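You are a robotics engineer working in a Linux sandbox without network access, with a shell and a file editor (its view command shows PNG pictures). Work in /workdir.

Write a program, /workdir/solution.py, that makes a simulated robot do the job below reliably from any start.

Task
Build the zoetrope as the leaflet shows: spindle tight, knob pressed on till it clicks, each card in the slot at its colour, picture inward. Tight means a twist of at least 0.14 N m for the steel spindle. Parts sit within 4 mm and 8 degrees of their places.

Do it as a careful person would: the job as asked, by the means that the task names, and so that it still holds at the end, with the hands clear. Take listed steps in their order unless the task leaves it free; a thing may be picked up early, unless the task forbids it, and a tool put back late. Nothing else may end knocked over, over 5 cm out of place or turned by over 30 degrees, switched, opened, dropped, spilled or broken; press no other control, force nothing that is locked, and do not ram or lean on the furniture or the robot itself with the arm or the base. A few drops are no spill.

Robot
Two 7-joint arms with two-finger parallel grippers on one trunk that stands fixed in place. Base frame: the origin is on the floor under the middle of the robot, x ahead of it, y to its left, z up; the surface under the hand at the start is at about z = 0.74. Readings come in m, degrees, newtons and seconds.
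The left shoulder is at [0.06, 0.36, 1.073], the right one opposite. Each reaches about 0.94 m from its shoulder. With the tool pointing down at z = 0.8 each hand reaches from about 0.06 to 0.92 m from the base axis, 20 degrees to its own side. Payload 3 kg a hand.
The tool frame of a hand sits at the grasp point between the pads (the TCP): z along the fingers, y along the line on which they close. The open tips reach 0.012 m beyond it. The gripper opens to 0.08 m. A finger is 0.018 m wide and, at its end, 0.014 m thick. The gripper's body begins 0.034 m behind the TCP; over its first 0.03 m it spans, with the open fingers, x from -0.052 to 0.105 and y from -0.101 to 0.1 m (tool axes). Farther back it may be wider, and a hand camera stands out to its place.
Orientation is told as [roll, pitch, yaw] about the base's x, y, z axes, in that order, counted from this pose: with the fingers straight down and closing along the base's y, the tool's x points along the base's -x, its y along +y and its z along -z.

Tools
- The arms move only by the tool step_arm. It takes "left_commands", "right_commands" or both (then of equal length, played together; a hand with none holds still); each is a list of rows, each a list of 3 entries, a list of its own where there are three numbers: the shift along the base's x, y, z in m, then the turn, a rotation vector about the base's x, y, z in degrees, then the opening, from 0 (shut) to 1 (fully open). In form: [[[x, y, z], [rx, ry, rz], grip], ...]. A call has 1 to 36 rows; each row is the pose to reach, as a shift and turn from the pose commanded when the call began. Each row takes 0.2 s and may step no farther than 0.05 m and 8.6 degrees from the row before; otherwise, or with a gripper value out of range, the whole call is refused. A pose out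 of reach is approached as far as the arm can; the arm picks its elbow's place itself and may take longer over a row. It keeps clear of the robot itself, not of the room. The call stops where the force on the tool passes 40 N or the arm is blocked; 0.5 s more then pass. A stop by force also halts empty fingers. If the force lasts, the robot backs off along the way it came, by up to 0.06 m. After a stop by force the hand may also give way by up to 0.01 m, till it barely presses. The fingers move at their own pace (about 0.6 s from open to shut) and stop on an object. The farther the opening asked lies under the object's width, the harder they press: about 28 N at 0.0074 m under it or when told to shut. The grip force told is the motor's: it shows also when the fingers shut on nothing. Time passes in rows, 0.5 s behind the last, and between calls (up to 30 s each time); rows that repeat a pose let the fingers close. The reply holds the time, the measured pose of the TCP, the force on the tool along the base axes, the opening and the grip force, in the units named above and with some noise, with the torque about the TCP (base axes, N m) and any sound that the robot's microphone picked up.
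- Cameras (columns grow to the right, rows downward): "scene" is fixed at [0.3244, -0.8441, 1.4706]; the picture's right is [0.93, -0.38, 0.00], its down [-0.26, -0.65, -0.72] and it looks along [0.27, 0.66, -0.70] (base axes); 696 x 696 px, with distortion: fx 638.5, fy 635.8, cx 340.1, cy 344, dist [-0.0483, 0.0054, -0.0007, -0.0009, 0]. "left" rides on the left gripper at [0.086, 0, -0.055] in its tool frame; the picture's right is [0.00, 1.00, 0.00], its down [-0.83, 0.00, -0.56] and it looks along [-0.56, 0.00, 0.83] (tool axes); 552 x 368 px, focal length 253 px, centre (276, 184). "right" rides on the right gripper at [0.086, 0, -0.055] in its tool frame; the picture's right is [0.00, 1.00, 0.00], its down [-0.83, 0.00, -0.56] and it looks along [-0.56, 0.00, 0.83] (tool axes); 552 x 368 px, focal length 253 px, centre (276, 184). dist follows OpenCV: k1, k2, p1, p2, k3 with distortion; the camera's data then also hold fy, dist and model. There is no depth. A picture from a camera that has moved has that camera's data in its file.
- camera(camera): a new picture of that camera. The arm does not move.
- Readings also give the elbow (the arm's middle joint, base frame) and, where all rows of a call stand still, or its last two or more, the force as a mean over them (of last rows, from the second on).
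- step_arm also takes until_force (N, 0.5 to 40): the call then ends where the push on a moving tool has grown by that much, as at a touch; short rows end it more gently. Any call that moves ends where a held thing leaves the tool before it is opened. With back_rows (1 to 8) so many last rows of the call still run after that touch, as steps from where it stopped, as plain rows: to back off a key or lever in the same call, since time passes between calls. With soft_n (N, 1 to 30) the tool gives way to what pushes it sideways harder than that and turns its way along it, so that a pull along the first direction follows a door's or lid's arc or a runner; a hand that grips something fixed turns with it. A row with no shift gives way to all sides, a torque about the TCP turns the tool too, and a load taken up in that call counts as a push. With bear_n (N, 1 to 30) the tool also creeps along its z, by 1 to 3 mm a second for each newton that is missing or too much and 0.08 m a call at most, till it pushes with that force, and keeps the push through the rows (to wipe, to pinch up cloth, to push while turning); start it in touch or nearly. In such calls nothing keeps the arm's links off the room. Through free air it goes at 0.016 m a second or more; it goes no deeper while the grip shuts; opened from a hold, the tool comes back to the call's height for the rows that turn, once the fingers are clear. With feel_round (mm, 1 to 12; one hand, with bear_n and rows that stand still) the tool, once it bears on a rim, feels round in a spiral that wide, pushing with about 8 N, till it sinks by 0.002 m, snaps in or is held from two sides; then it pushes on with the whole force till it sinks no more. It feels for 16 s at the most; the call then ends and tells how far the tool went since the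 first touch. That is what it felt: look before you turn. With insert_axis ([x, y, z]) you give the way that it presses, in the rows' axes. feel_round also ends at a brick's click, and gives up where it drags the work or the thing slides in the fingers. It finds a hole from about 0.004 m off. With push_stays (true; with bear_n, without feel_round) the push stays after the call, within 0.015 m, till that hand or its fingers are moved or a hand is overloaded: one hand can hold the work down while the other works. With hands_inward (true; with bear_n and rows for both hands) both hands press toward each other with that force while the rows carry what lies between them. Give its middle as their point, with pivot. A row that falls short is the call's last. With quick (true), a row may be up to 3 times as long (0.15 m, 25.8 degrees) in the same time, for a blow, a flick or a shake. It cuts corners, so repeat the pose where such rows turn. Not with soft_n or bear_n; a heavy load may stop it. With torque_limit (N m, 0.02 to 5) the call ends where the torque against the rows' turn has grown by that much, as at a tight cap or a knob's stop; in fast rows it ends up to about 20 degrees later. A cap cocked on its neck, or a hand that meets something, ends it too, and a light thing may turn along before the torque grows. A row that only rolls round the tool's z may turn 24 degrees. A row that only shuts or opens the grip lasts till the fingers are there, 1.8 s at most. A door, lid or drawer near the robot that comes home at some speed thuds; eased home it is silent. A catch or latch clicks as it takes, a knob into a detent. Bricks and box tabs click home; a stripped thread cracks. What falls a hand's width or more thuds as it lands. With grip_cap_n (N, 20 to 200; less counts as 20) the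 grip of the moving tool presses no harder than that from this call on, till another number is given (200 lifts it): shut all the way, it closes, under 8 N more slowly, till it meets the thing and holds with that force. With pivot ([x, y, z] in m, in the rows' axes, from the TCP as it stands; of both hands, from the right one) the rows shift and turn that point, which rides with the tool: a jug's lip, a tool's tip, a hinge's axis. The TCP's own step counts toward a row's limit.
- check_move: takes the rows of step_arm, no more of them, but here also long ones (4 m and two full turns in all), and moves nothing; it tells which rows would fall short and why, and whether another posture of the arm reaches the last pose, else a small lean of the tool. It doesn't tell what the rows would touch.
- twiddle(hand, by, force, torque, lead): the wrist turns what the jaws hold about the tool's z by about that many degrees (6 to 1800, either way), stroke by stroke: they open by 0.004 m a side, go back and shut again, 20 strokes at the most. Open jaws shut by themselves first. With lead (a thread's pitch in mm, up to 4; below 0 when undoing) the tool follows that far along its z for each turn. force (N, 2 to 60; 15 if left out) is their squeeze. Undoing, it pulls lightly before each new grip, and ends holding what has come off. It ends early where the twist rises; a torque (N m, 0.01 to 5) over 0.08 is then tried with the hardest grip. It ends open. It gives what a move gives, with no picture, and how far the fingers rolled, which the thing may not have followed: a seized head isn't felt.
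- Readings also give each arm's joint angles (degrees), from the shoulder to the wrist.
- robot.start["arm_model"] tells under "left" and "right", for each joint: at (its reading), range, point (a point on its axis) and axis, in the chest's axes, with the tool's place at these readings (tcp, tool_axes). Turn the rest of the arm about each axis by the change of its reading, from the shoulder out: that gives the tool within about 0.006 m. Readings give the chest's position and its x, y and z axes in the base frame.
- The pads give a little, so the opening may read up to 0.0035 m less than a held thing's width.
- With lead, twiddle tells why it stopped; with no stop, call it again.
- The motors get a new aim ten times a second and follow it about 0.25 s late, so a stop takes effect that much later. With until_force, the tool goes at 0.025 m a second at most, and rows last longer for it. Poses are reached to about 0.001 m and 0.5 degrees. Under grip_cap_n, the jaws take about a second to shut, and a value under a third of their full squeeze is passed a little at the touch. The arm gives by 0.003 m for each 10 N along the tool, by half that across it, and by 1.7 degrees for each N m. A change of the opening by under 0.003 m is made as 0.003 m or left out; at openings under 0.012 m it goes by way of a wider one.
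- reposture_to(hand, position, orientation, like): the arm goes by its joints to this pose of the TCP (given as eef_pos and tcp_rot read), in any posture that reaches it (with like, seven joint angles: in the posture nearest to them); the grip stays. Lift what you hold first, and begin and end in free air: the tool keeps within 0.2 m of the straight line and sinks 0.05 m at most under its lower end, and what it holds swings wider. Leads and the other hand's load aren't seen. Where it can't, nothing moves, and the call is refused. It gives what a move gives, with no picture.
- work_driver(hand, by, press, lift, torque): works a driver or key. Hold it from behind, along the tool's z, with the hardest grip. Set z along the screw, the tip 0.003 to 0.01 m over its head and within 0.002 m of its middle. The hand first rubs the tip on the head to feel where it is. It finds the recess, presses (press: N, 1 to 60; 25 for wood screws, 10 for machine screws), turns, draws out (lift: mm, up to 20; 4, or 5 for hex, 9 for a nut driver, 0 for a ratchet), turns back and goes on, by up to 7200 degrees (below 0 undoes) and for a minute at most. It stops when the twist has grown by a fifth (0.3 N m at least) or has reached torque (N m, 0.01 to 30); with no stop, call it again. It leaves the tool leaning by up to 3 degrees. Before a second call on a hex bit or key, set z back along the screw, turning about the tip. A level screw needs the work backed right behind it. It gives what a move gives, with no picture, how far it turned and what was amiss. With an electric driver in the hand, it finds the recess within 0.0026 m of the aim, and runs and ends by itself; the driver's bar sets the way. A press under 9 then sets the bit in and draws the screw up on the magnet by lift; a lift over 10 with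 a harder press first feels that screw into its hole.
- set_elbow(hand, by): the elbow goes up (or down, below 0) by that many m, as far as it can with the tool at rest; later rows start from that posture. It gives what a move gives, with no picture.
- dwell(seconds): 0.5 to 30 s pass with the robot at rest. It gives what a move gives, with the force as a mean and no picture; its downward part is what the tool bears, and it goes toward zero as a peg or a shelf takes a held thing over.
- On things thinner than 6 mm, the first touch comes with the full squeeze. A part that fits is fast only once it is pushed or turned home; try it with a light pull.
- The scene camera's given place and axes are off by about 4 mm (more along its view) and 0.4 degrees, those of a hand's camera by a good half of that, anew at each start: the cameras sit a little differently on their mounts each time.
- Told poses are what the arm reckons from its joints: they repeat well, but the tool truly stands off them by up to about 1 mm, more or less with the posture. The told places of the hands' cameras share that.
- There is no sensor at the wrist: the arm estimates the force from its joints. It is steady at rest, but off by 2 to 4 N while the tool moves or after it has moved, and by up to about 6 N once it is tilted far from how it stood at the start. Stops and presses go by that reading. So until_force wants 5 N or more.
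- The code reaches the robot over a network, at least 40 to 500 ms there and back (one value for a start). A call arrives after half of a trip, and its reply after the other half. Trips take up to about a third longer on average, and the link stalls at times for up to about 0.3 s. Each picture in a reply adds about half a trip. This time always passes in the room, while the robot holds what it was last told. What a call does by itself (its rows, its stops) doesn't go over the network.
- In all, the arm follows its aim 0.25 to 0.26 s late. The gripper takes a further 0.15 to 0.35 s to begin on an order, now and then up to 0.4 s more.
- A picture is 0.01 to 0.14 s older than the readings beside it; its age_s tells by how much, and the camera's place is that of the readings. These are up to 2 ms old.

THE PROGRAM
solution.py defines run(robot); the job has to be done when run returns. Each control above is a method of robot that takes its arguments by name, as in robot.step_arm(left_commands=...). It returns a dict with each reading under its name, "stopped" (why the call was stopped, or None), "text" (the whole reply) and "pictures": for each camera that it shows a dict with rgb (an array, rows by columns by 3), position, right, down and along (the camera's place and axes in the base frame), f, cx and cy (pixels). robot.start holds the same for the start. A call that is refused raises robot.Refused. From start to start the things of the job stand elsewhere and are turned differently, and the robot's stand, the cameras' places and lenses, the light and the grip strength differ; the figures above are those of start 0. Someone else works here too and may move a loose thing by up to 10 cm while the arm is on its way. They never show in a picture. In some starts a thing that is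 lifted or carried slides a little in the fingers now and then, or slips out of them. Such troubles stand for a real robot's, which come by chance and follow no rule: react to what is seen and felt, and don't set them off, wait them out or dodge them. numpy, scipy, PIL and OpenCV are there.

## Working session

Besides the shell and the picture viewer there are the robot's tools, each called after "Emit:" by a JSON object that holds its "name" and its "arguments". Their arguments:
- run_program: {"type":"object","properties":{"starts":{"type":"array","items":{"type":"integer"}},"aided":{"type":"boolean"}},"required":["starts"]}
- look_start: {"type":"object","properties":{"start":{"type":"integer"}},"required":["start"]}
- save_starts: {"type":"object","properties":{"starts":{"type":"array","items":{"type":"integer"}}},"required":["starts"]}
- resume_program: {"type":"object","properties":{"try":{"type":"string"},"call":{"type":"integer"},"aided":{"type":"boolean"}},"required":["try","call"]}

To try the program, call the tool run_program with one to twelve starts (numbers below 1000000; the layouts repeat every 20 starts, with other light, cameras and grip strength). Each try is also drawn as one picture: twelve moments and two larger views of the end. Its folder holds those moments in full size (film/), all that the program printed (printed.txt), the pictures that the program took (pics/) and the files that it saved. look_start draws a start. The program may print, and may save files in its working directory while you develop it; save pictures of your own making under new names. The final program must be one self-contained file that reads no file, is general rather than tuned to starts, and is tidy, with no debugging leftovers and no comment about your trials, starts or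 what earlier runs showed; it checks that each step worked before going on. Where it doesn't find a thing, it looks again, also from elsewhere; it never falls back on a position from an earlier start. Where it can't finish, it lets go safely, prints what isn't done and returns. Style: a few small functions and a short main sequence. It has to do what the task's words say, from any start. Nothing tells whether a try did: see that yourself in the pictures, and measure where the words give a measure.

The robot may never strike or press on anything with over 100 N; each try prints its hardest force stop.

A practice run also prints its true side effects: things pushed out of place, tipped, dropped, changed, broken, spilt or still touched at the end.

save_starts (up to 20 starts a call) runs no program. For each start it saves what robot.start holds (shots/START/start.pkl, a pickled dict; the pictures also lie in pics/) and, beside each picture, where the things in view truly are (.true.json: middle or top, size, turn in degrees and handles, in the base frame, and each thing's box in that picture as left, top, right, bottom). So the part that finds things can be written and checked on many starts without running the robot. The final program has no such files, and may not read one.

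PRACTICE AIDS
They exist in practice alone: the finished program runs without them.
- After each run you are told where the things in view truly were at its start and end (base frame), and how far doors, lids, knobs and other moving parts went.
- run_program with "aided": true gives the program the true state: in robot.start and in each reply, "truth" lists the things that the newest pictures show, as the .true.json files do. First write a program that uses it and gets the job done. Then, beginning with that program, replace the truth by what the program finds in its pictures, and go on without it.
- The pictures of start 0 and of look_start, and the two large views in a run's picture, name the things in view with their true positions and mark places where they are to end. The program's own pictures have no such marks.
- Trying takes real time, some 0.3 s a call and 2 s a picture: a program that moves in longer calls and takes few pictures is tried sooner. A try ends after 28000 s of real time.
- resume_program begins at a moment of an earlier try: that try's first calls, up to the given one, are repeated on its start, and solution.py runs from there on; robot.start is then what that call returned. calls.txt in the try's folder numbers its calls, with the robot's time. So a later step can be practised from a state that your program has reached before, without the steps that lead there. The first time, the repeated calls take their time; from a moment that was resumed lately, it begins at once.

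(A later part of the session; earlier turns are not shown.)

```bash
cd /workdir; cat sol/60_hands.py
```

```text
def clearance(cloud, pos, ang, gap):
    """How near the hand comes to the points, at a pose."""
    boxes = [((-0.03, -0.1, -0.12), (0.03, 0.1, -0.034)), ((-0.052, -0.02, -0.073), (-0.03, 0.02, -0.038)),
             ((0.03, -0.015, -0.07), (0.105, 0.015, -0.04)), ((-0.055, -0.055, -0.25), (0.055, 0.055, -0.1)),
             ((-0.009, gap / 2, -0.008), (0.009, gap / 2 + 0.014, 0.012)),
             ((-0.011, gap / 2, -0.034), (0.011, gap / 2 + 0.028, -0.008))]
    local = (cloud[(cloud[:, 2] > pos[2] - 0.012) & (apart(cloud, pos) < 0.22)] - pos) @ frame(*ang)
    local[:, 1] = abs(local[:, 1])
    outside = [np.maximum(np.array(low) - local, local - np.array(high)).max(1) for low, high in boxes]
    return np.min(outside, initial=0.1)


def grips(arm, part):
    """The ways to take a part from where it rests."""
    shape, (rise, gap), easy = part.shape, HOLD[part.shape], arm.easy_yaw(part.pos)
    if shape is CARD:
        return [Grip(part.at(rise * UP), (wrapped(heading(part.rot[:, 0]) + side, easy), 0, 0), gap, shape.width)
                for side in (-90, 90)]
    if standing(part):
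        pos = part.pos + (rise if part.axis[2] > 0 else 0.012) * UP
        if arm.spare(pos) < 0.02:
            return [Grip(pos, (heading(pos - arm.shoulder), -25, 0), gap, shape.width)]
        return [Grip(pos, (yaw * arm.sign, 0, 0), gap, shape.width) for yaw in range(-75, 106, 15)]
    if shape is SPINDLE:
        slope = np.degrees(np.arcsin(part.axis[2]))
        angles = [(wrapped(heading(part.axis) - 90 * side, easy), 0, slope * side) for side in (1, -1)]
        return [Grip(part.pos - 0.0172 * frame(*ang)[:, 2], ang, 0.025, 0.014) for ang in angles]
    level = unit(part.axis * [1, 1, 0])
    return [Grip(part.pos + 0.004 * UP + shift * level, (wrapped(heading(level) + side, easy), -8, 0), gap, shape.width)
            for shift in (0, -0.003, 0.003, -0.006, 0.006) for side in (0, 180)]


def safest_grip(bench, arm, part):
    """Which of the grips keeps the hand clear of things, with its wrist at ease and its slim side ahead."""
    cloud = bench.obstacles(part.shape)
    cloud = cloud[apart(cloud, part.pos) > part.shape.radius + 0.002]

    def merit(grip):
        strain = max(abs(grip.ang[0] - arm.easy_yaw(grip.pos)) - 150, 0) + 0.1 * abs(grip.ang[0])
        return min(clearance(cloud, *grip[:3]), 0.007) - 0.0001 * strain - 0.3 * apart(grip.pos, part.pos)

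    return int(np.argmax([merit(grip) for grip in grips(arm, part)]))


def shut_on(arm, part, width):
    """Close the fingers on a part and make sure that it is between them."""
    arm.jaws(0.0)
    if not width - max(0.0012, 0.15 * width) < arm.width < width + 0.003:
        raise Mishap(f"the fingers missed the {part.shape.name}")
    arm.held, arm.looks, arm.grip_width = arm.in_tool(part), None, arm.width


def grasp(arm, part, grip, lift=0.06):
    """Go down to a grip from over it, take the part and lift it."""
    arm.free(grip.pos + 0.028 * UP, [wrapped(grip.ang[0], arm.ang[0]), *grip.ang[1:]])
    if arm.touch(grip.pos, 7):
        if arm.tcp[2] - grip.pos[2] > 0.003:
            raise Mishap(f"the fingers met something over the {part.shape.name}")
        arm.move(arm.pos + 0.001 * UP)
    shut_on(arm, part, grip.width)
    if part.shape is not CARD:
        regard(arm, arm.look())
    arm.plan(arm.pos + 0.02 * UP, step=0.01).free(arm.pos + lift * UP)


def pick(bench, arm, part, views):
    """Take a part with its safest grip, after a last look from right over it."""
    choice = safest_grip(bench, arm, part)
    grip = grips(arm, part)[choice]
    arm.go(grip.pos + 0.045 * UP, grip.ang, grip.gap)
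    view = arm.look()
    here, about = (scan(part, [view], grid(span, 0.001)).score for span in (0.003, 0.02))
    if here < max(0.5 * SURE[part.shape], 0.65 * about):
        raise Mishap(f"the {part.shape.name} is no longer where it was")
    part = refit(part, views + [view])
    grasp(arm, part, grips(arm, part)[choice])


def holder(bench):
    """The arm that has a part between its fingers, if any."""
    for arm in bench.arms:
        if arm.held and arm.width < 0.5 * arm.grip_width:
            arm.held = None
    return next((arm for arm in bench.arms if arm.held), None)


def regard(arm, view):
    """Follow a slide of the held part in the fingers, by how its look has changed since they shut on it."""
    before = arm.looks or arm.held
    part = scan(arm.carried(before), [view], np.arange(0.002, -0.015, -0.0005)[:, None] * UP, 1.0)
    now = arm.in_tool(fit(part, [view], [0.0007, 0.0003, 0.002, 0.3, 1, 0], arm.axes, reaches=(4, 3, 2, 2)))
    if arm.looks and (np.linalg.norm(now.pos - before.pos) > 0.001 or np.linalg.norm(now.axis - before.axis) > 0.04):
        arm.held = Part(now.shape, arm.held.pos + now.pos - before.pos, now.rot @ before.rot.T @ arm.held.rot)
        arm.looks = now
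    arm.looks = arm.looks or now


def show_card(bench, arm):
    """Measure how a card sits in the fingers. Its own hand sees it edge on, so the other one looks at it."""
    arm.go(np.array([0.5, 0.12, 1.0]), [0], over=1.0)
    views = [bench.other(arm).look_at(arm.tcp - 0.035 * UP, yaw, -40, 0.3) for yaw in (65, 85)]
    card = arm.carried()
    tilts = [Rotation.from_rotvec(arm.axes[:, 1] * tilt, degrees=True).as_matrix() for tilt in range(-30, 31, 3)]
    shifts = grid(0.018, 0.0015)[:, [0, 2, 1]] @ arm.axes.T
    card = ranked(scan(Part(CARD, card.pos, tilt @ card.rot), views, shifts) for tilt in tilts)[0]
    card = fit(card, views, [0.002, 0.0003, 0.002, 0, 2, 0], arm.axes)
    bench.use(arm)
    if card.score > SURE[CARD]:
        arm.held = arm.in_tool(card)


def release(arm, gap, back):
    """Open the fingers and draw the hand back along itself."""
    arm.jaws(gap)
    arm.held = None
    arm.plan(arm.pos - 0.015 * arm.axes[:, 2], step=0.008).free(arm.pos - back * arm.axes[:, 2])


def free_place(bench, arm, ang, gap, near):
    """A place on the table, near a point, where the hand has room at an orientation."""
    cloud = bench.obstacles(arm.held.shape)[::3]
    places = area((0.45, 0.7), (-0.55, 0.2), TABLE + 0.014, 0.025)
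    room = [min(clearance(cloud, place, ang, gap), apart(cloud, place).min() - 0.04, 0.02) for place in places]
    return places[np.argmax(np.array(room) - 0.01 * apart(places, near))]


def lay_flat(bench, arm):
    """Set a ring or knob that was taken on its edge down aslant, so that it settles on its face."""
    ang, shape = (170 * arm.sign, 44, 0), arm.held.shape
    place = free_place(bench, arm, ang, 0.05, arm.shoulder + [0.42, 0.2 * arm.sign, 0])
    arm.free([*arm.pos[:2], 0.99])
    arm.swing(np.r_[place[:2], 0.99], ang)
    arm.free(place + 0.03 * UP)
    arm.touch(place - 0.004 * UP, 5)
    arm.move(arm.pos + 0.001 * UP)
    remember(bench, arm.carried())
    release(arm, 0.045, 0.07)
    arm.free([*arm.pos[:2], 0.92])


def put_down(bench):
    """Let go of a held part on a free place of the table."""
    arm = holder(bench)
    if arm:
        place = free_place(bench, bench.use(arm), [0], 0.06, arm.shoulder + [0.42, 0, 0])
        arm.go(place + 0.09 * UP, [0], over=0.98)
        arm.touch(place)
        remember(bench, arm.carried())
        release(arm, arm.width + 0.02, 0.1)


def hand_over(bench, giver):
    """Pass a lying spindle or an upturned knob to the other hand, which takes it from its top."""
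    taker, shape, sign = bench.other(giver), giver.held.shape, giver.sign
    if shape is SPINDLE:
        giving, taking = (0 if giver.held.axis[1] * sign > 0 else 180 * sign, 0, 0), (-90 * sign, -102, 0)
    else:
        giving, taking = (0, 0, 90 * sign), (90 * sign, 90, 0)
    rise, gap = HOLD[shape]
    giver.go(np.array([0.5, -0.02 * sign, 1.04]), giving, over=1.0)
    view = giver.look()
    regard(giver, view)
    way = frame(*taking)[:, 2]
    part = giver.carried()
    taker.park()
    taker.swing(part.at(rise * UP) - 0.14 * way, taking)
    taker.free(part.at(rise * UP) - 0.04 * way, gap=gap)
    if taker.touch(part.at(rise * UP), 7):
        taker.free(taker.pos - 0.09 * way)
        raise Mishap(f"the other hand bumped into the {shape.name}")
    try:
        shut_on(taker, part, shape.width)
    except Mishap:
        release(taker, gap, 0.09)
        raise
    regard(taker, taker.look())
    release(giver, 0.045, 0.06)
    giver.free(giver.pos - [0, 0.1 * sign, 0])
    giver.park()
    taker.swing(np.array([0.55, 0.12 * sign, 1.04]), [0])


def fetch(bench, shape):
    """Get a part into a hand, the right way up. Returns that arm."""
    for _ in range(6):
        arm = holder(bench)
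        if arm is None:
            part, views = locate(bench, shape)
            pick(bench, views[0].arm, part, views)
        elif arm.held.axis[2] < -0.8:
            return bench.use(arm)
        elif shape is SPINDLE or arm.held.axis[2] > 0.8:
            hand_over(bench, arm)
        else:
            lay_flat(bench, arm)
    raise Mishap(f"the {shape.name} does not come the right way up")


def upright(arm, yaw):
    """The tool's orientation at which the held part stands upright."""
    return yaw, np.degrees(np.arctan2(arm.held.axis[0], -arm.held.axis[2])), 0.0


def carry(arm, goal, yaw, over=0.92):
    """Bring the held part's origin to a point, upright."""
    ang = upright(arm, yaw)
    arm.go(goal - frame(*ang) @ arm.held.pos, ang, over=over)


def lower(arm, goal, yaw, entry, slack):
    """Lower the held part from just over its entry to the goal, feeling for the hole if it stands on a rim.

    Tells whether it has come to rest on something, within the slack over the goal.
    """
    carry(arm, np.r_[goal[:2], entry + 0.008], yaw)
    arm.free(arm.pos + (goal - arm.carried().pos) * [1, 1, 0])
    above = lambda: arm.carried().pos[2] - goal[2]
    rests = arm.touch(arm.pos - above() * UP)
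    for force in (6, 9):  # rubbing on the way in may be taken for a touch
        if above() > slack:
            rests = arm.touch(arm.pos - above() * UP, force)
    if above() > slack and arm.held.shape is not CARD:
        arm.move(hold=2, bear_n=8, feel_round=4)
        arm.pos = arm.tcp
        rests = arm.touch(arm.pos - above() * UP)
    if above() > slack:
        raise Mishap(f"the {arm.held.shape.name} does not go in")
    return rests
```

```bash
cd /workdir; cat sol/70_steps.py sol/90_main.py; cat dev/mk3.sh dev/ed.py
```

```text
def place_foot(bench):
    """Draw the foot nearer if it stands too far for the hands to work all round it."""
    lack = lambda place: max(0.097 - bench.left.spare(place + 0.14 * UP), 0.07 - bench.right.spare(place + 0.14 * UP))
    arm = bench.use(bench.right)
    if not holder(bench):
        if lack(bench.foot.pos) < 0:
            return
        find_base(bench)
        pick(bench, arm, bench.foot, [])
    cloud, places = bench.obstacles(FOOT)[::3], area((0.5, 0.74), (-0.15, 0.16), TABLE, 0.01)
    room = [min(np.min(apart(cloud, place) - 0.065 - (cloud[:, 2] > 0.8) * 0.05), 0.04)
            - max(lack(place) + 0.03, 0) - 0.05 * apart(place, bench.foot.pos) for place in places]
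    carry(arm, places[np.argmax(room)] + 0.015 * UP, arm.ang[0], over=0.83)
    arm.touch(arm.pos - 0.02 * UP, 8)
    bench.foot = Part(FOOT, [*arm.carried().pos[:2], TABLE])
    release(arm, 0.07, 0.07)


def over_base(bench, arm, height, yaw):
    """Carry the held part over the spindle's place, and measure both there. Returns that place."""
    carry(arm, bench.foot.pos * [1, 1, 0] + height * UP, yaw)
    view = arm.look()
    regard(arm, view)
    return watch_base(bench, view)


def stroke(arm, middle):
    """Turn the gripped spindle clockwise through the wrist's range, bearing down on it."""
    arm.move(ang=(middle - 155, *arm.ang[1:]), turn=8.3 if abs(arm.ang[1]) > 0.01 else 23, bear_n=12)


def start_spindle(bench, spindle):
    """Set the spindle's stub in the foot and give it a first turn, so that the thread catches."""
    arm = fetch(bench, spindle)
    middle, caught = arm.easy_yaw(bench.foot.pos), SEATS["spindle"] + THREAD
    axis = over_base(bench, arm, 0.83, middle + 155)
    lower(arm, axis + (caught - 0.003) * UP, middle + 155, caught + 0.0015, 0.006)
    stroke(arm, middle)
    if arm.carried().pos[2] > caught:
        arm.move(ang=(middle + 155, *arm.ang[1:]))
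        raise Mishap("the spindle's thread does not catch")
    release(arm, 0.026, 0.05)


def screw_spindle(bench):
    """Screw the spindle down by its shaft, stroke by stroke, till its collar lies on the foot."""
    arm, height = bench.use(bench.nearest()), SEATS["spindle"] + THREAD
    middle, (rise, gap) = arm.easy_yaw(bench.foot.pos), HOLD[SPINDLE]
    for _ in range(12):
        arm.go(bench.foot.pos * [1, 1, 0] + (height + rise) * UP, [arm.ang[0]], gap)
        arm.free(ang=[middle + 155], turn=23)
        view = arm.look()
        axis = watch_base(bench, view)
        spindle = scan(Part(SPINDLE, axis + SEATS["spindle"] * UP), [view], np.arange(-0.001, 0.01, 0.0003)[:, None] * UP)
        before, height = height, fit(spindle, [view], [0, 0, 0.001, 0, 0, 0], reaches=(3, 2)).pos[2]
        arm.free(axis + (height + rise) * UP)
        shut_on(arm, spindle, SPINDLE.width)
        arm.held, start = None, arm.tcp[2]  # it is fast in the foot, not a load to be lifted
        stroke(arm, middle)
        stalled = before - height < 0.3 * PITCH or start - arm.tcp[2] > 2.2 * PITCH
        arm.jaws(gap)
        if stalled and height < SEATS["spindle"] + 0.0035:
            return arm.free([*arm.pos[:2], 0.92])
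    raise Mishap("the spindle does not screw down")


def tighten_spindle(bench):
    """Turn the spindle by its collar, with a grip that slips once it is tight, till three strokes bear that out."""
    arm = bench.use(bench.right)
    arm.go(bench.foot.pos * [1, 1, 0] + 0.9 * UP, [arm.easy_yaw(bench.foot.pos) + 100], 0.048)
    collar, cloud = watch_base(bench, arm.look()) + 0.7915 * UP, bench.obstacles(FOOT, SPINDLE)
    room = lambda yaw: min(0.01, *[clearance(cloud, collar, (yaw - turn, 55), 0.048) for turn in (0, 20, 45)])
    yaw = max(arm.easy_yaw(collar) + np.arange(135, 60, -15), key=room)
    back = collar - 0.05 * frame(yaw, 55)[:, 2]
    arm.go(back, (yaw, 55), over=0.9)
    twists = []
    tight = lambda: len(twists) > 2 and np.mean(twists[-3:]) > 0.17
    while len(twists) < 9 and not tight():
        arm.free(collar, (yaw, 55), step=0.012)
        arm.jaws(0.0, grip_cap_n=min(24 + 4 * len(twists), 40))
        if not 0.024 < arm.width < 0.031:
            break
        arm.plan(collar - 0.007 * UP, step=0.002).move(ang=(yaw - 45, 55), turn=4, hold=2)
        loaded = arm.torque[2]
        arm.move(gap=0.048, hold=2)
        twists.append(loaded - arm.torque[2])
    arm.jaws(0.048, grip_cap_n=200)
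    arm.plan(arm.pos - 0.05 * arm.axes[:, 2], step=0.015).free([*arm.pos[:2] - 0.05 * arm.axes[:2, 2], 0.92])
    if not tight():
        raise Mishap("the spindle does not feel tight")


def fit_ring(bench, ring):
    """Thread the ring on the spindle and let it go just over the collar."""
    arm = fetch(bench, ring)
    yaw = heading(bench.foot.pos - arm.shoulder)
    axis = over_base(bench, arm, 0.87, yaw)
    lower(arm, axis + (SPINDLE_TIP - 0.031 - arm.held.pos[2]) * UP, yaw, SPINDLE_TIP + 0.005, 0.01)
    release(arm, 0.04, 0.06)


def fit_dish(bench):
    """Thread the dish on the spindle, its first slot to the rack. It hides the foot, so it has to be felt to rest."""
    if holder(bench):
        find_base(bench)
    arm = fetch(bench, DISH)
    turn = wrapped(arm.ang[0] + FEED - heading(arm.carried().rot[:, 0]) - arm.easy_yaw(bench.foot.pos))
    yaw = arm.easy_yaw(bench.foot.pos) + np.clip(turn, -160, 160)
    carry(arm, bench.foot.pos * [1, 1, 0] + 0.86 * UP, yaw)
    regard(arm, arm.look())
    if not lower(arm, bench.foot.pos * [1, 1, 0] + (SEATS["dish"] - 0.006) * UP, yaw, SPINDLE_TIP, 0.01):
        raise Mishap("the dish finds no spindle")
    release(arm, 0.05, 0.09)


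def fit_knob(bench, knob):
    """Set the knob on the spindle's tip, as far as it goes lightly."""
    arm = fetch(bench, knob)
    yaw = heading(bench.foot.pos - arm.shoulder)
    axis = over_base(bench, arm, 0.885, yaw)
    lower(arm, axis + SEATS["knob"] * UP, yaw, SPINDLE_TIP + 0.009, 0.0075)
    release(arm, 0.04, 0.06)


def press_knob(bench):
    """Press on the knob with the shut fingers till it clicks."""
    arm = bench.use(bench.nearest())
    arm.go(bench.foot.pos * [1, 1, 0] + 0.91 * UP, [heading(bench.foot.pos - arm.shoulder)], 0.0)
    home = watch_base(bench, arm.look()) + (SEATS["knob"] + 0.009 + 0.012) * UP
    arm.free(home + 0.008 * UP)
    for depth in np.arange(0.002, 0.021, 0.002):
        if not arm.clicked and arm.force[2] < 31:
            arm.move(home - depth * UP, step=0.0015, hold=2)
    arm.free([*arm.pos[:2], 0.91], gap=0.04)
    if not arm.clicked:
        raise Mishap("the knob does not click")


def unrack(bench, colour):
    """Take a card from the rack, after a look at its face, so that the wrist is at ease there and at its slot."""
    arm, index = bench.use(bench.left), bench.cards[colour]
    place, slot = racked(bench.rack, index), slot_of(bench.dish, colour)
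    turn = heading(slot.rot[:, 0]) - heading(place.rot[:, 0])
    strain = lambda yaw: max(abs(yaw - arm.easy_yaw(place.pos)), abs(wrapped(yaw + turn - arm.easy_yaw(slot.pos))))
    choice = np.argmin([strain(grip.ang[0]) for grip in grips(arm, place)])
    grip = grips(arm, place)[choice]
    arm.go(grip.pos + 0.05 * UP - 0.055 * place.rot[:, 0], grip.ang, grip.gap)
    view = arm.look()
    rack = follow(bench.rack, [view], 0.01)
    place = racked(rack, index)
    card = follow(place, [view], 0.004)
    if rack.score < SURE[RACK] or card.score < SURE[CARD] or colour not in name_cards({0: card}, [view], [*bench.cards]):
        del bench.cards[colour]
        raise Mishap(f"the {colour} card is no longer where it was")
    bench.rack, place.pos[:2] = rack, (place.pos + card.at(-0.075 * UP))[:2] / 2
    grip = grips(arm, place)[choice]
    if picture(card, view) < PICTURE:
        arm.free(arm.pos + 0.11 * place.rot[:, 0])
        if picture(card, arm.look()) > picture(card, view):
            place.rot = place.rot @ turned(180)
    grasp(arm, place, grip, lift=0.03)
    if scan(rack, [arm.look()], grid(0.003, 0.001)).score < 0.5 * rack.score:
        arm.touch(grip.pos + 0.001 * UP, 15)
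        release(arm, grip.gap, 0.05)
        raise Mishap(f"the {colour} card sticks in the rack")
    del bench.cards[colour]


def fetch_card(bench, colour):
    """Get a card into a hand. Returns that arm."""
    if holder(bench):
        show_card(bench, holder(bench))
        return holder(bench)
    if colour not in bench.cards:
        survey_cards(bench)
    if colour not in bench.cards:
        raise Mishap(f"the {colour} card is not to be found")
    unrack(bench, colour)
    return bench.left


def fit_card(bench, colour):
    """Stand a card in the slot at its colour, and turn the dish by it till the next slot faces the rack."""
    arm = fetch_card(bench, colour)
    yaw_at = lambda slot: wrapped(heading(slot.rot[:, 0]) - 90 * np.sign(arm.held.rot[1, 0]), arm.easy_yaw(slot.pos))
    slot = slot_of(bench.dish, colour)
    carry(arm, slot.pos + 0.035 * UP, yaw_at(slot), over=0.98)
    axis = watch_base(bench, arm.look())
    slot = slot_of(bench.dish, colour)
    lower(arm, slot.pos, yaw_at(slot), SEATS["card"] + 0.013, 0.007)
    turn = wrapped(FEED + 30 - heading(slot.rot[:, 0]))
    if 0 < turn < 70 and colour != list(COLOURS)[-1] and arm.ang[0] + turn < arm.easy_yaw(slot.pos) + 160:
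        arm.circle(axis, turn)
        bench.dish = Part(DISH, bench.dish.pos, turned(turn) @ bench.dish.rot)
    release(arm, 0.016, 0.04)


def looks_over(bench, height):
    """Pictures from right over the work, from up to three sides."""
    arm = bench.nearest()
    turn = 60 * np.sign(arm.easy_yaw(bench.foot.pos) - arm.ang[0])
    for yaw in arm.ang[0] + turn * np.arange(3):
        bench.use(arm).go(bench.foot.pos * [1, 1, 0] + height * UP, [yaw], over=max(height - 0.025, min(arm.pos[2], 0.92)))
        yield arm.look()


def check_small(bench, shape):
    """Make sure that the spindle, ring or knob sits on the work's axis."""
    heights = np.arange(-0.001, 0.002 if shape is RING else 0.011, 0.001)
    shifts = np.vstack([grid(0.001, 0.001) + height * UP for height in heights])
    for view in looks_over(bench, SEATS[shape.name] + 0.085):
        if not see_base(bench, view):
            find_base(bench)
        elif scan(Part(shape, [*bench.foot.pos[:2], SEATS[shape.name]]), [view], shifts, 1.0).score > 0.4:
            del bench.guesses[shape]
            return
    raise Mishap(f"the {shape.name} is not in its place")


def check_dish(bench):
    for view in looks_over(bench, 0.91):
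        dish = spot_dish([view], bench.foot.pos + grid(0.02, 0.004), SEATS["dish"])
        if dish.score > SURE[DISH] and apart(dish.pos, bench.foot.pos) < 0.004:
            return remember(bench, dish)
    raise Mishap("the dish is not in its place")


def check_card(bench, colour):
    """Make sure that a card stands in its slot, its picture inward."""
    for view in looks_over(bench, 0.945):
        if not see_base(bench, view):
            find_base(bench)
            continue
        slot = slot_of(bench.dish, colour)
        leans = [Part(CARD, slot.at([0.084 * np.sin(np.radians(lean)), 0, 0]), slot.rot @ turned(0, lean))
                 for lean in range(-7, 8)]
        card = ranked(scan(card, [view], grid(0.001, 0.001), 1.0) for card in leans)[0]
        if card.score > SURE[CARD] and picture(card, view) > PICTURE:
            return
    raise Mishap(f"the {colour} card is not in its slot")


def recover(bench):
    """After a mishap, take the hands up into free air; one without a load opens first."""
    holder(bench)
    for arm in bench.arms:
        if arm.pos[2] < 0.9:
            if not arm.held and arm.gap < 0.015:
                arm.jaws(arm.width + 0.015, grip_cap_n=200)
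            arm.plan(arm.pos + 0.02 * UP, step=0.01).free([*arm.pos[:2], 0.94])
        arm.unwind(60)


def succeeds(bench, name, action, *args):
    """Do something; after a mishap, tell of it and take the hands up."""
    try:
        action(bench, *args)
        return True
    except (Mishap, bench.robot.Refused) as mishap:
        print(f"{name}: {mishap}")
    with suppress(Mishap, bench.robot.Refused):
        recover(bench)
    return False


def attempt(bench, name, step, check=None, *args):
    """Do a step, starting it anew till it has worked. Tells whether it is done."""
    for _ in range(6):
        done = succeeds(bench, name, step, *args)
        if check and not holder(bench):
            done = succeeds(bench, name, check, *args)
        if done:
            bench.built.append(name)
            return True
    succeeds(bench, name, put_down)
    return False


def run(robot):
    bench = Bench(robot)
    steps = [("survey", survey), ("foot", place_foot),
             ("right camera", calibrate, None, bench.right), ("left camera", calibrate, None, bench.left),
             ("spindle", start_spindle, check_small, SPINDLE), ("screwing", screw_spindle),
             ("tightening", tighten_spindle), ("ring", fit_ring, check_small, RING), ("dish", fit_dish, check_dish),
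             ("knob", fit_knob, check_small, KNOB), ("click", press_knob)]
    cards = [(colour, fit_card, check_card, colour) for colour in COLOURS]
    if all(attempt(bench, *step) for step in steps):
        for card in cards:
            attempt(bench, *card)
    for arm in bench.arms:
        succeeds(bench, "parking", lambda _: arm.park())
    missing = [name for name, *_ in steps + cards if name not in bench.built]
    print("Not done: " + ", ".join(missing) if missing else "The zoetrope is built.")
#!/bin/bash
# mk3.sh [extra.py...] : solution = sol/* + hook + extras
cd /workdir; cat sol/*.py dev/hook1.py "$@" > solution.py; python -m py_compile solution.py
import re
def sub(f,a,b):
    f='/workdir/'+f; s=open(f).read(); assert s.count(a)==1,(f,a,s.count(a)); open(f,'w').write(s.replace(a,b))
def put(f,name,text):
    """replace top-level def (text may be '' to delete or hold several defs)"""
    f='/workdir/'+f; s=open(f).read()
    m=re.search(r'^def '+name+r'\(.*?(?=^\S|\Z)',s,re.S|re.M); assert m,name
    t=text.strip('\n'); tail='\n' if m.end()==len(s) else '\n\n\n'
    s=s[:m.start()]+(t+tail if t else '')+s[m.end():]; open(f,'w').write(s.rstrip('\n')+'\n')
```

```bash
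cd /workdir; cat dev/hook1.py dev/x5.py dev/off.py
```

```text
# ---- dev hook
import os, sys, pickle, time, traceback
np.set_printoptions(precision=4,suppress=True,linewidth=250)
LOG=open('log.txt','a') if os.path.exists('printed.txt') else sys.stdout
def log(*a): print(*a,file=LOG,flush=True)
class Dev: truth=None; n=0; calls=0; t=0; known={}
class Spy:
    def __init__(s,robot): s._r=robot; s.start=robot.start; s.Refused=robot.Refused; Dev.truth=robot.start.get('truth'); Dev.last=robot.start
    def __getattr__(s,name):
        f=getattr(s._r,name)
        def g(**k):
            r=f(**k); Dev.calls+=1
            if r.get('truth'): Dev.truth=r['truth']
            if 'left_eef_pos' in r:
                Dev.last=r; Dev.t=r['t']
                ex=[l[:200] for l in r['text'].split('\n') if not l.startswith(('left','right','chest','t:','stops so','stopped','truth'))]
                if ex and any(ex): log('      text',Dev.calls,ex,r.get('heard'))
                for kk in r:
                    if 'out of reach' in kk:
                        h=kk.split()[0]; log('      REACH',Dev.calls,h,r[kk][:230],r[h+'_eef_pos'],r[h+'_tcp_rot'],r[h+'_joint angles'])
                for h in ('left','right'):
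                    a=getattr(getattr(Dev,'bench',None),h,None)
                    if a is not None and a.held and r.get('truth'):
                        ax=frame(*r[h+'_tcp_rot'][::-1]); tcp=np.array(r[h+'_eef_pos'])
                        c=[t for t in r['truth'] if t['name'].split()[-1]==a.held.shape.name]
                        if c:
                            t=min(c,key=lambda t:np.linalg.norm(t['centre']-tcp)); rel=(t['centre']-tcp)@ax; o=Dev.known.get(h)
                            if 'release' not in [f.name for f in traceback.extract_stack()[-8:]] and o and o[0]==t['name'] and o[2]==Dev.calls-1 and np.linalg.norm(rel-o[1])>.002: log('      SLIDE',Dev.calls,t['name'][:8],((rel-o[1])*1000).round(1),'tilt',t['tilt'],'z',tcp[2],traceback.extract_stack()[-4].name,traceback.extract_stack()[-5].name)
                            Dev.known[h]=(t['name'],rel,Dev.calls)
                if name=='reposture_to': log('      swing',Dev.calls,k['hand'][0],np.round(k['position'],2),np.round(r[k['hand']+'_joint angles']).astype(int),traceback.extract_stack()[-3].name)
                fr=[f.name for f in traceback.extract_stack()]
                if any(v in fr for v in VERBOSE):
                    h='left' if 'left_commands' in k else 'right'; tr={t['name'].split()[-1]:t for t in Dev.truth or []}
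                    log('      .',Dev.calls,fr[-4:-2][0],h[0],r[h+'_eef_pos'],r[h+'_tcp_rot'],'w',r[h+'_width'],'F',r[h+'_contact_force'],'T',r[h+'_ft_torque'][2],[tr[n]['yaw'] for n in ('foot','spindle') if n in tr])
                if r['stopped'] and "row's line" not in r['stopped']: log('      STOP',Dev.calls,r['stopped'][:200])
            if name=='camera':
                c=k['camera']; d=dict(r['pictures'][c]); a=getattr(Dev.bench,c)
                d.update(read={k:v for k,v in Dev.last.items() if k not in('pictures','text','arm_model','truth')},truth=Dev.truth,cam=c,mount=a.mount,shifts=a.shifts[:12],held=a.held and (a.held.shape.name,a.held.pos,a.held.rot),call=Dev.calls)
                tag=sys._getframe(2).f_code.co_name; tag=sys._getframe(3).f_code.co_name if tag=='look_at' else tag
                pickle.dump(d,open(f'p{Dev.n:03d}_{c}_{tag}.pkl','wb')); Dev.n+=1
            return r
        return g
TO={'foot':-.017,'spindle':-.021,'dish':-.015,'card':.042}
def terr(p):
    if p is None: return 'None'
    s=f'{p.shape.name} {p.pos} s{p.score:.2f}'
    c=[t for t in Dev.truth or [] if p.shape.name in t['name'].split()[-1:]]
    if c:
        o=p.pos-TO.get(p.shape.name,0)*p.axis; t=min(c,key=lambda t:np.linalg.norm(t['centre']-o)); s+=f" err{((o-t['centre'])*1000).round(1)} tilt{t['tilt']}"
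    return s
def wrap(name,after):
    f=globals()[name]
    def g(*a,**k):
        r=f(*a,**k)
        try: log('  ',f'#{Dev.calls} p{Dev.n-1}',name,after(r,*a))
        except Exception: log(traceback.format_exc())
        return r
    globals()[name]=g
wrap('survey_parts',lambda r,b,*a:'\n      '.join([terr(b.foot),terr(b.dish)]+[terr(g[0])+' '+str([round(float(p.score),2) for p in g[1:]]) for g in b.guesses.values() if g]))
wrap('survey_cards',lambda r,b,*a:' '.join(f'{n[:3]}{c}' for n,c in b.cards.items())+f' rack {b.rack.pos} {b.rack.score:.2f}')
wrap('calibrate',lambda r,b,a:f'{terr(b.foot)} {(a.mount[:3]*1000).round(1)} {np.degrees(a.mount[3:]).round(2)}')
wrap('inspect',lambda r,*a:terr(r[0]))
wrap('shut_on',lambda r,a,p,w:f'{terr(p)} w{a.width} ang{a.ang.round()} held{(a.held.pos*1000).round(1)}')
wrap('watch_base',lambda r,b,v:terr(b.dish if 'dish' in b.built else b.foot))
wrap('lower',lambda r,a,g,*x:f'{terr(a.carried())} above{(a.carried().pos[2]-g[2])*1000:.1f} F{a.force}')
_regard=regard
def regard(arm,view):
    h=arm.held; e=terr(arm.carried()); _regard(arm,view)
    log('  ',f'#{Dev.calls} p{Dev.n-1} regard',e[e.find('err'):],'->',terr(arm.carried()),f'{arm.looks.score:.2f}','d',((arm.held.pos-h.pos)*1000).round(1),'pitch',round(upright(arm,0)[1],1))
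_attempt=attempt
_lower=lower
def lower(arm,goal,*a):
    try: return _lower(arm,goal,*a)
    except Mishap:
        if arm.held: log('   lower failed',terr(arm.carried()),goal,arm.force,arm.joints)
        raise
def attempt(bench,name,*a):
    if name in bench.built: return True
    Dev.bench=bench; log(f'== {name} #{Dev.calls} t{Dev.t} real{time.time()-Dev.t0:.0f}'); save_state(bench,name)
    r=_attempt(bench,name,*a)
    if name==STOP_AFTER: raise SystemExit
    return r
def print(*a,file=None,**k):
    import builtins
    if file is None: builtins.print(*a); log('!!',f'#{Dev.calls}',*a)
    else: builtins.print(*a,file=file,**k)
SH={s.name:s for s in (FOOT,SPINDLE,RING,KNOB,DISH,CARD,RACK)}
class Pk(pickle.Pickler):
    def persistent_id(s,o):
        if isinstance(o,Spy): return ('robot',)
        if isinstance(o,(Turned,Dish,Card,Rack)): return ('shape',o.name)
        if isinstance(o,type) and o.__name__ in ('Part','Arm','Bench','Grip'): return ('cls',o.__name__)
class Up(pickle.Unpickler):
    def persistent_load(s,p): return Dev.robot if p[0]=='robot' else SH[p[1]] if p[0]=='shape' else globals()[p[1]]
def save_state(b,name):
    for a in b.arms: a.reply={k:v for k,v in a.reply.items() if k not in('pictures','arm_model')}
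    with open(f'state_{Dev.calls}.st','wb') as f: Pk(f).dump(b)
def T(n): return next((t for t in Dev.truth if t['name'].startswith(n) or t['name'].endswith(n)),None)
def st(a,tag): log(tag,a.side[0],'t',Dev.t,a.tcp,np.array(a.reply[a.side+'_tcp_rot']),'w',a.width,'F',a.force)
def tc(n): t=T(n); return t and (t['centre'],t['yaw'],t['tilt'])
STOP_AFTER=RESUME=None
VERBOSE=[]
wrap('show_card',lambda r,b,a:terr(a.carried())+str(a.held.pos))
_sp=picture
def picture(card,view):
    r=_sp(card,view); log('   pic',sys._getframe(1).f_code.co_name,terr(card),round(r)); return r
wrap('tighten_spindle',lambda r,b:str([tc('spindle'),tc('foot')]))
_run=run
def run(robot):
    Dev.t0=time.time()
    Dev.robot=Spy(robot)
    global RESUME
    Dev.start=int(os.getcwd().split('start')[-1]) if 'start' in os.getcwd() else -1
    if robot.start['t']>0 and not RESUME:
        import glob
        for d in sorted(glob.glob(f'/workdir/runs/*_start{Dev.start}'))[::-1]:
            if os.path.exists(d+'/calls.txt') and not RESUME:
                for l in open(d+'/calls.txt'):
                    w=l.split()
                    if len(w)>2 and w[0].isdigit() and abs(float(w[1])-robot.start['t'])<.35 and os.path.exists(f'{d}/state_{w[0]}.st'): RESUME=(os.path.basename(d),int(w[0]))
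        log('resume',RESUME,robot.start['t'])
    if RESUME:
        b=Up(open('/workdir/runs/%s/state_%d.st'%RESUME,'rb')).load(); Dev.calls=RESUME[1]; Dev.bench=b
        for a in b.arms: a.joints=np.array(robot.start[a.side+'_joint angles']) if a.side+'_joint angles' in robot.start else a.joints
        Bench.__new__=lambda c,r:b; Bench.__init__=lambda s,r:None
    try: _run(Dev.robot)
    except SystemExit: pass
    except Exception: log(traceback.format_exc()); raise
    log('end',Dev.t,Dev.calls,time.time()-Dev.t0)
# practice harness: let cards fall at a random moment of the carry, record landings + search pictures
import random
def let_fall(arm,goal,yaw,share):
    ang=np.array(upright(arm,yaw)); pos=goal-frame(*ang)@arm.held.pos
    arm.plan([*arm.pos[:2],.98]).plan([*pos[:2],.98],ang).plan(pos,hold=1)
    n=len(arm.queue); k=int(2+share*(n-5))
    arm.queue=[(p,a,g if i<k else .013) for i,(p,a,g) in enumerate(arm.queue)][:k+4]
    arm.play(); arm.held=None; arm.resync(); return k,n
def search(b,arm,near):
    return [arm.look_at(np.r_[near[:2],.76],heading(near-arm.shoulder)+side,10,.32) for side in (-50,0,50)]
def _run(robot):
    b=Bench(robot); rnd=random.Random(Dev.start); shares=[(k+rnd.random())/7 for k in range(7)]; rnd.shuffle(shares)
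    for i,colour in enumerate(COLOURS):
        if i in (0,2,4,6,8): attempt(b,colour,fit_card,check_card,colour); continue
        try:
            if colour not in b.cards: survey_cards(b)
            unrack(b,colour); arm=b.left; slot=slot_of(b.dish,colour)
            yaw=wrapped(heading(slot.rot[:, 0]) - 90 * np.sign(arm.held.rot[1, 0]), arm.easy_yaw(slot.pos))
            k=let_fall(arm,slot.pos+.035*UP,yaw,shares.pop()); near=arm.tcp; arm.free([*arm.pos[:2],.98],gap=0.0)
            search(b,arm,near); t=T(colour+' zoe')
            log('DROP',colour,k,'p',Dev.n-3,near,t and (t['centre'],t['yaw'],t['tilt'],t['foot_top_z'],'r',round(apart(np.array(t['centre']),b.foot.pos),3)))
        except (Mishap,KeyError) as e: log('ERR',colour,e); recover(b)
# offline helpers: exec the solution parts, load pickles as Views
import sys,glob,pickle,os,time,numpy as np,cv2
os.chdir('/workdir')
for _f in sorted(glob.glob('sol/*.py')): exec(compile(open(_f).read(),_f,'exec'))
np.set_printoptions(precision=4,suppress=True,linewidth=200)
class FArm:
    def __init__(s,side): s.side=side; s.shifts=[]; s.mount=np.zeros(6)
ARMS={}
def load(f):
    d=pickle.load(open(f,'rb')); h=d['cam']; key=(os.path.dirname(f).split('_')[-1],h)
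    a=ARMS.setdefault(key,FArm(h)); r=d['read']
    a.tcp=np.array(r[h+'_eef_pos']); a.axes=frame(*r[h+'_tcp_rot'][::-1]); a.width=r[h+'_width']
    if 'mount' in d: a.mount=d['mount']; a.shifts=list(d['shifts'])
    v=View(a,d); v.d=d; v.name=os.path.basename(f)[:-4]; v.rgb=d['rgb']; v.tcp,v.tool=a.tcp,a.axes; return v
def loads(pat):
    vs=[load(f) for f in sorted(glob.glob('runs/'+pat+'.pkl'))]
    for v in vs: v.mount=None
    return vs
def truth(vs,n):
    for v in vs[::-1]:
        for t in v.d['truth'] or []:
            if t['name'].endswith(n) or t['name'].startswith(n+' '): return t
def crop(v,P,pts=None,half=.03,size=300,txt=''):
    c=v.project(np.array(P)); h=half*v.focal/np.linalg.norm(np.array(P)-v.eye); s=size/(2*h)
    M=np.array([[s,0,size/2-s*c[0]],[0,s,size/2-s*c[1]]]); im=cv2.warpAffine(np.ascontiguousarray(v.rgb[...,::-1]),M,(size,size),flags=cv2.INTER_CUBIC)
    if pts is not None:
        for q in v.project(pts): cv2.circle(im,tuple(np.int32(np.round((M@[*q,1])*16)).tolist()),16,(0,255,0),-1,cv2.LINE_AA,4)
    cv2.putText(im,txt or v.name,(3,12),0,.4,(0,255,255),1); return im
def sheet(ims,cols,out):
    H=max(i.shape[0] for i in ims);W=max(i.shape[1] for i in ims); S=np.zeros((H*((len(ims)+cols-1)//cols),W*cols,3),np.uint8)
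    for k,i in enumerate(ims): S[k//cols*H:k//cols*H+i.shape[0],k%cols*W:k%cols*W+i.shape[1]]=i if i.ndim==3 else i[...,None]
    cv2.imwrite('v/'+out+'.png',S)
def cal(s,h):
    vs=loads(f'018_start{s}/p*{h}_cal')
    if vs: fit(Part(FOOT,np.r_[truth(vs,'foot')['centre'][:2],.74]),vs,[.01,.01,0,0,0,0],calibrate=vs[0].arm,reaches=(10,6,4,3,2,2))
SH={s.name:s for s in (FOOT,SPINDLE,RING,KNOB,DISH,CARD)}
def held(v):
    n,p,r=v.d['held']; return Part(SH[n],v.tcp+v.tool@p,v.tool@r)
def get(run,*ns): return [loads(f'{run}/p{n:03d}*')[0] for n in ns]
def show(v,part,half=.03,size=300): return crop(v,part.pos,part.outline(v)[0][::2],half,size,v.name[:24])
```

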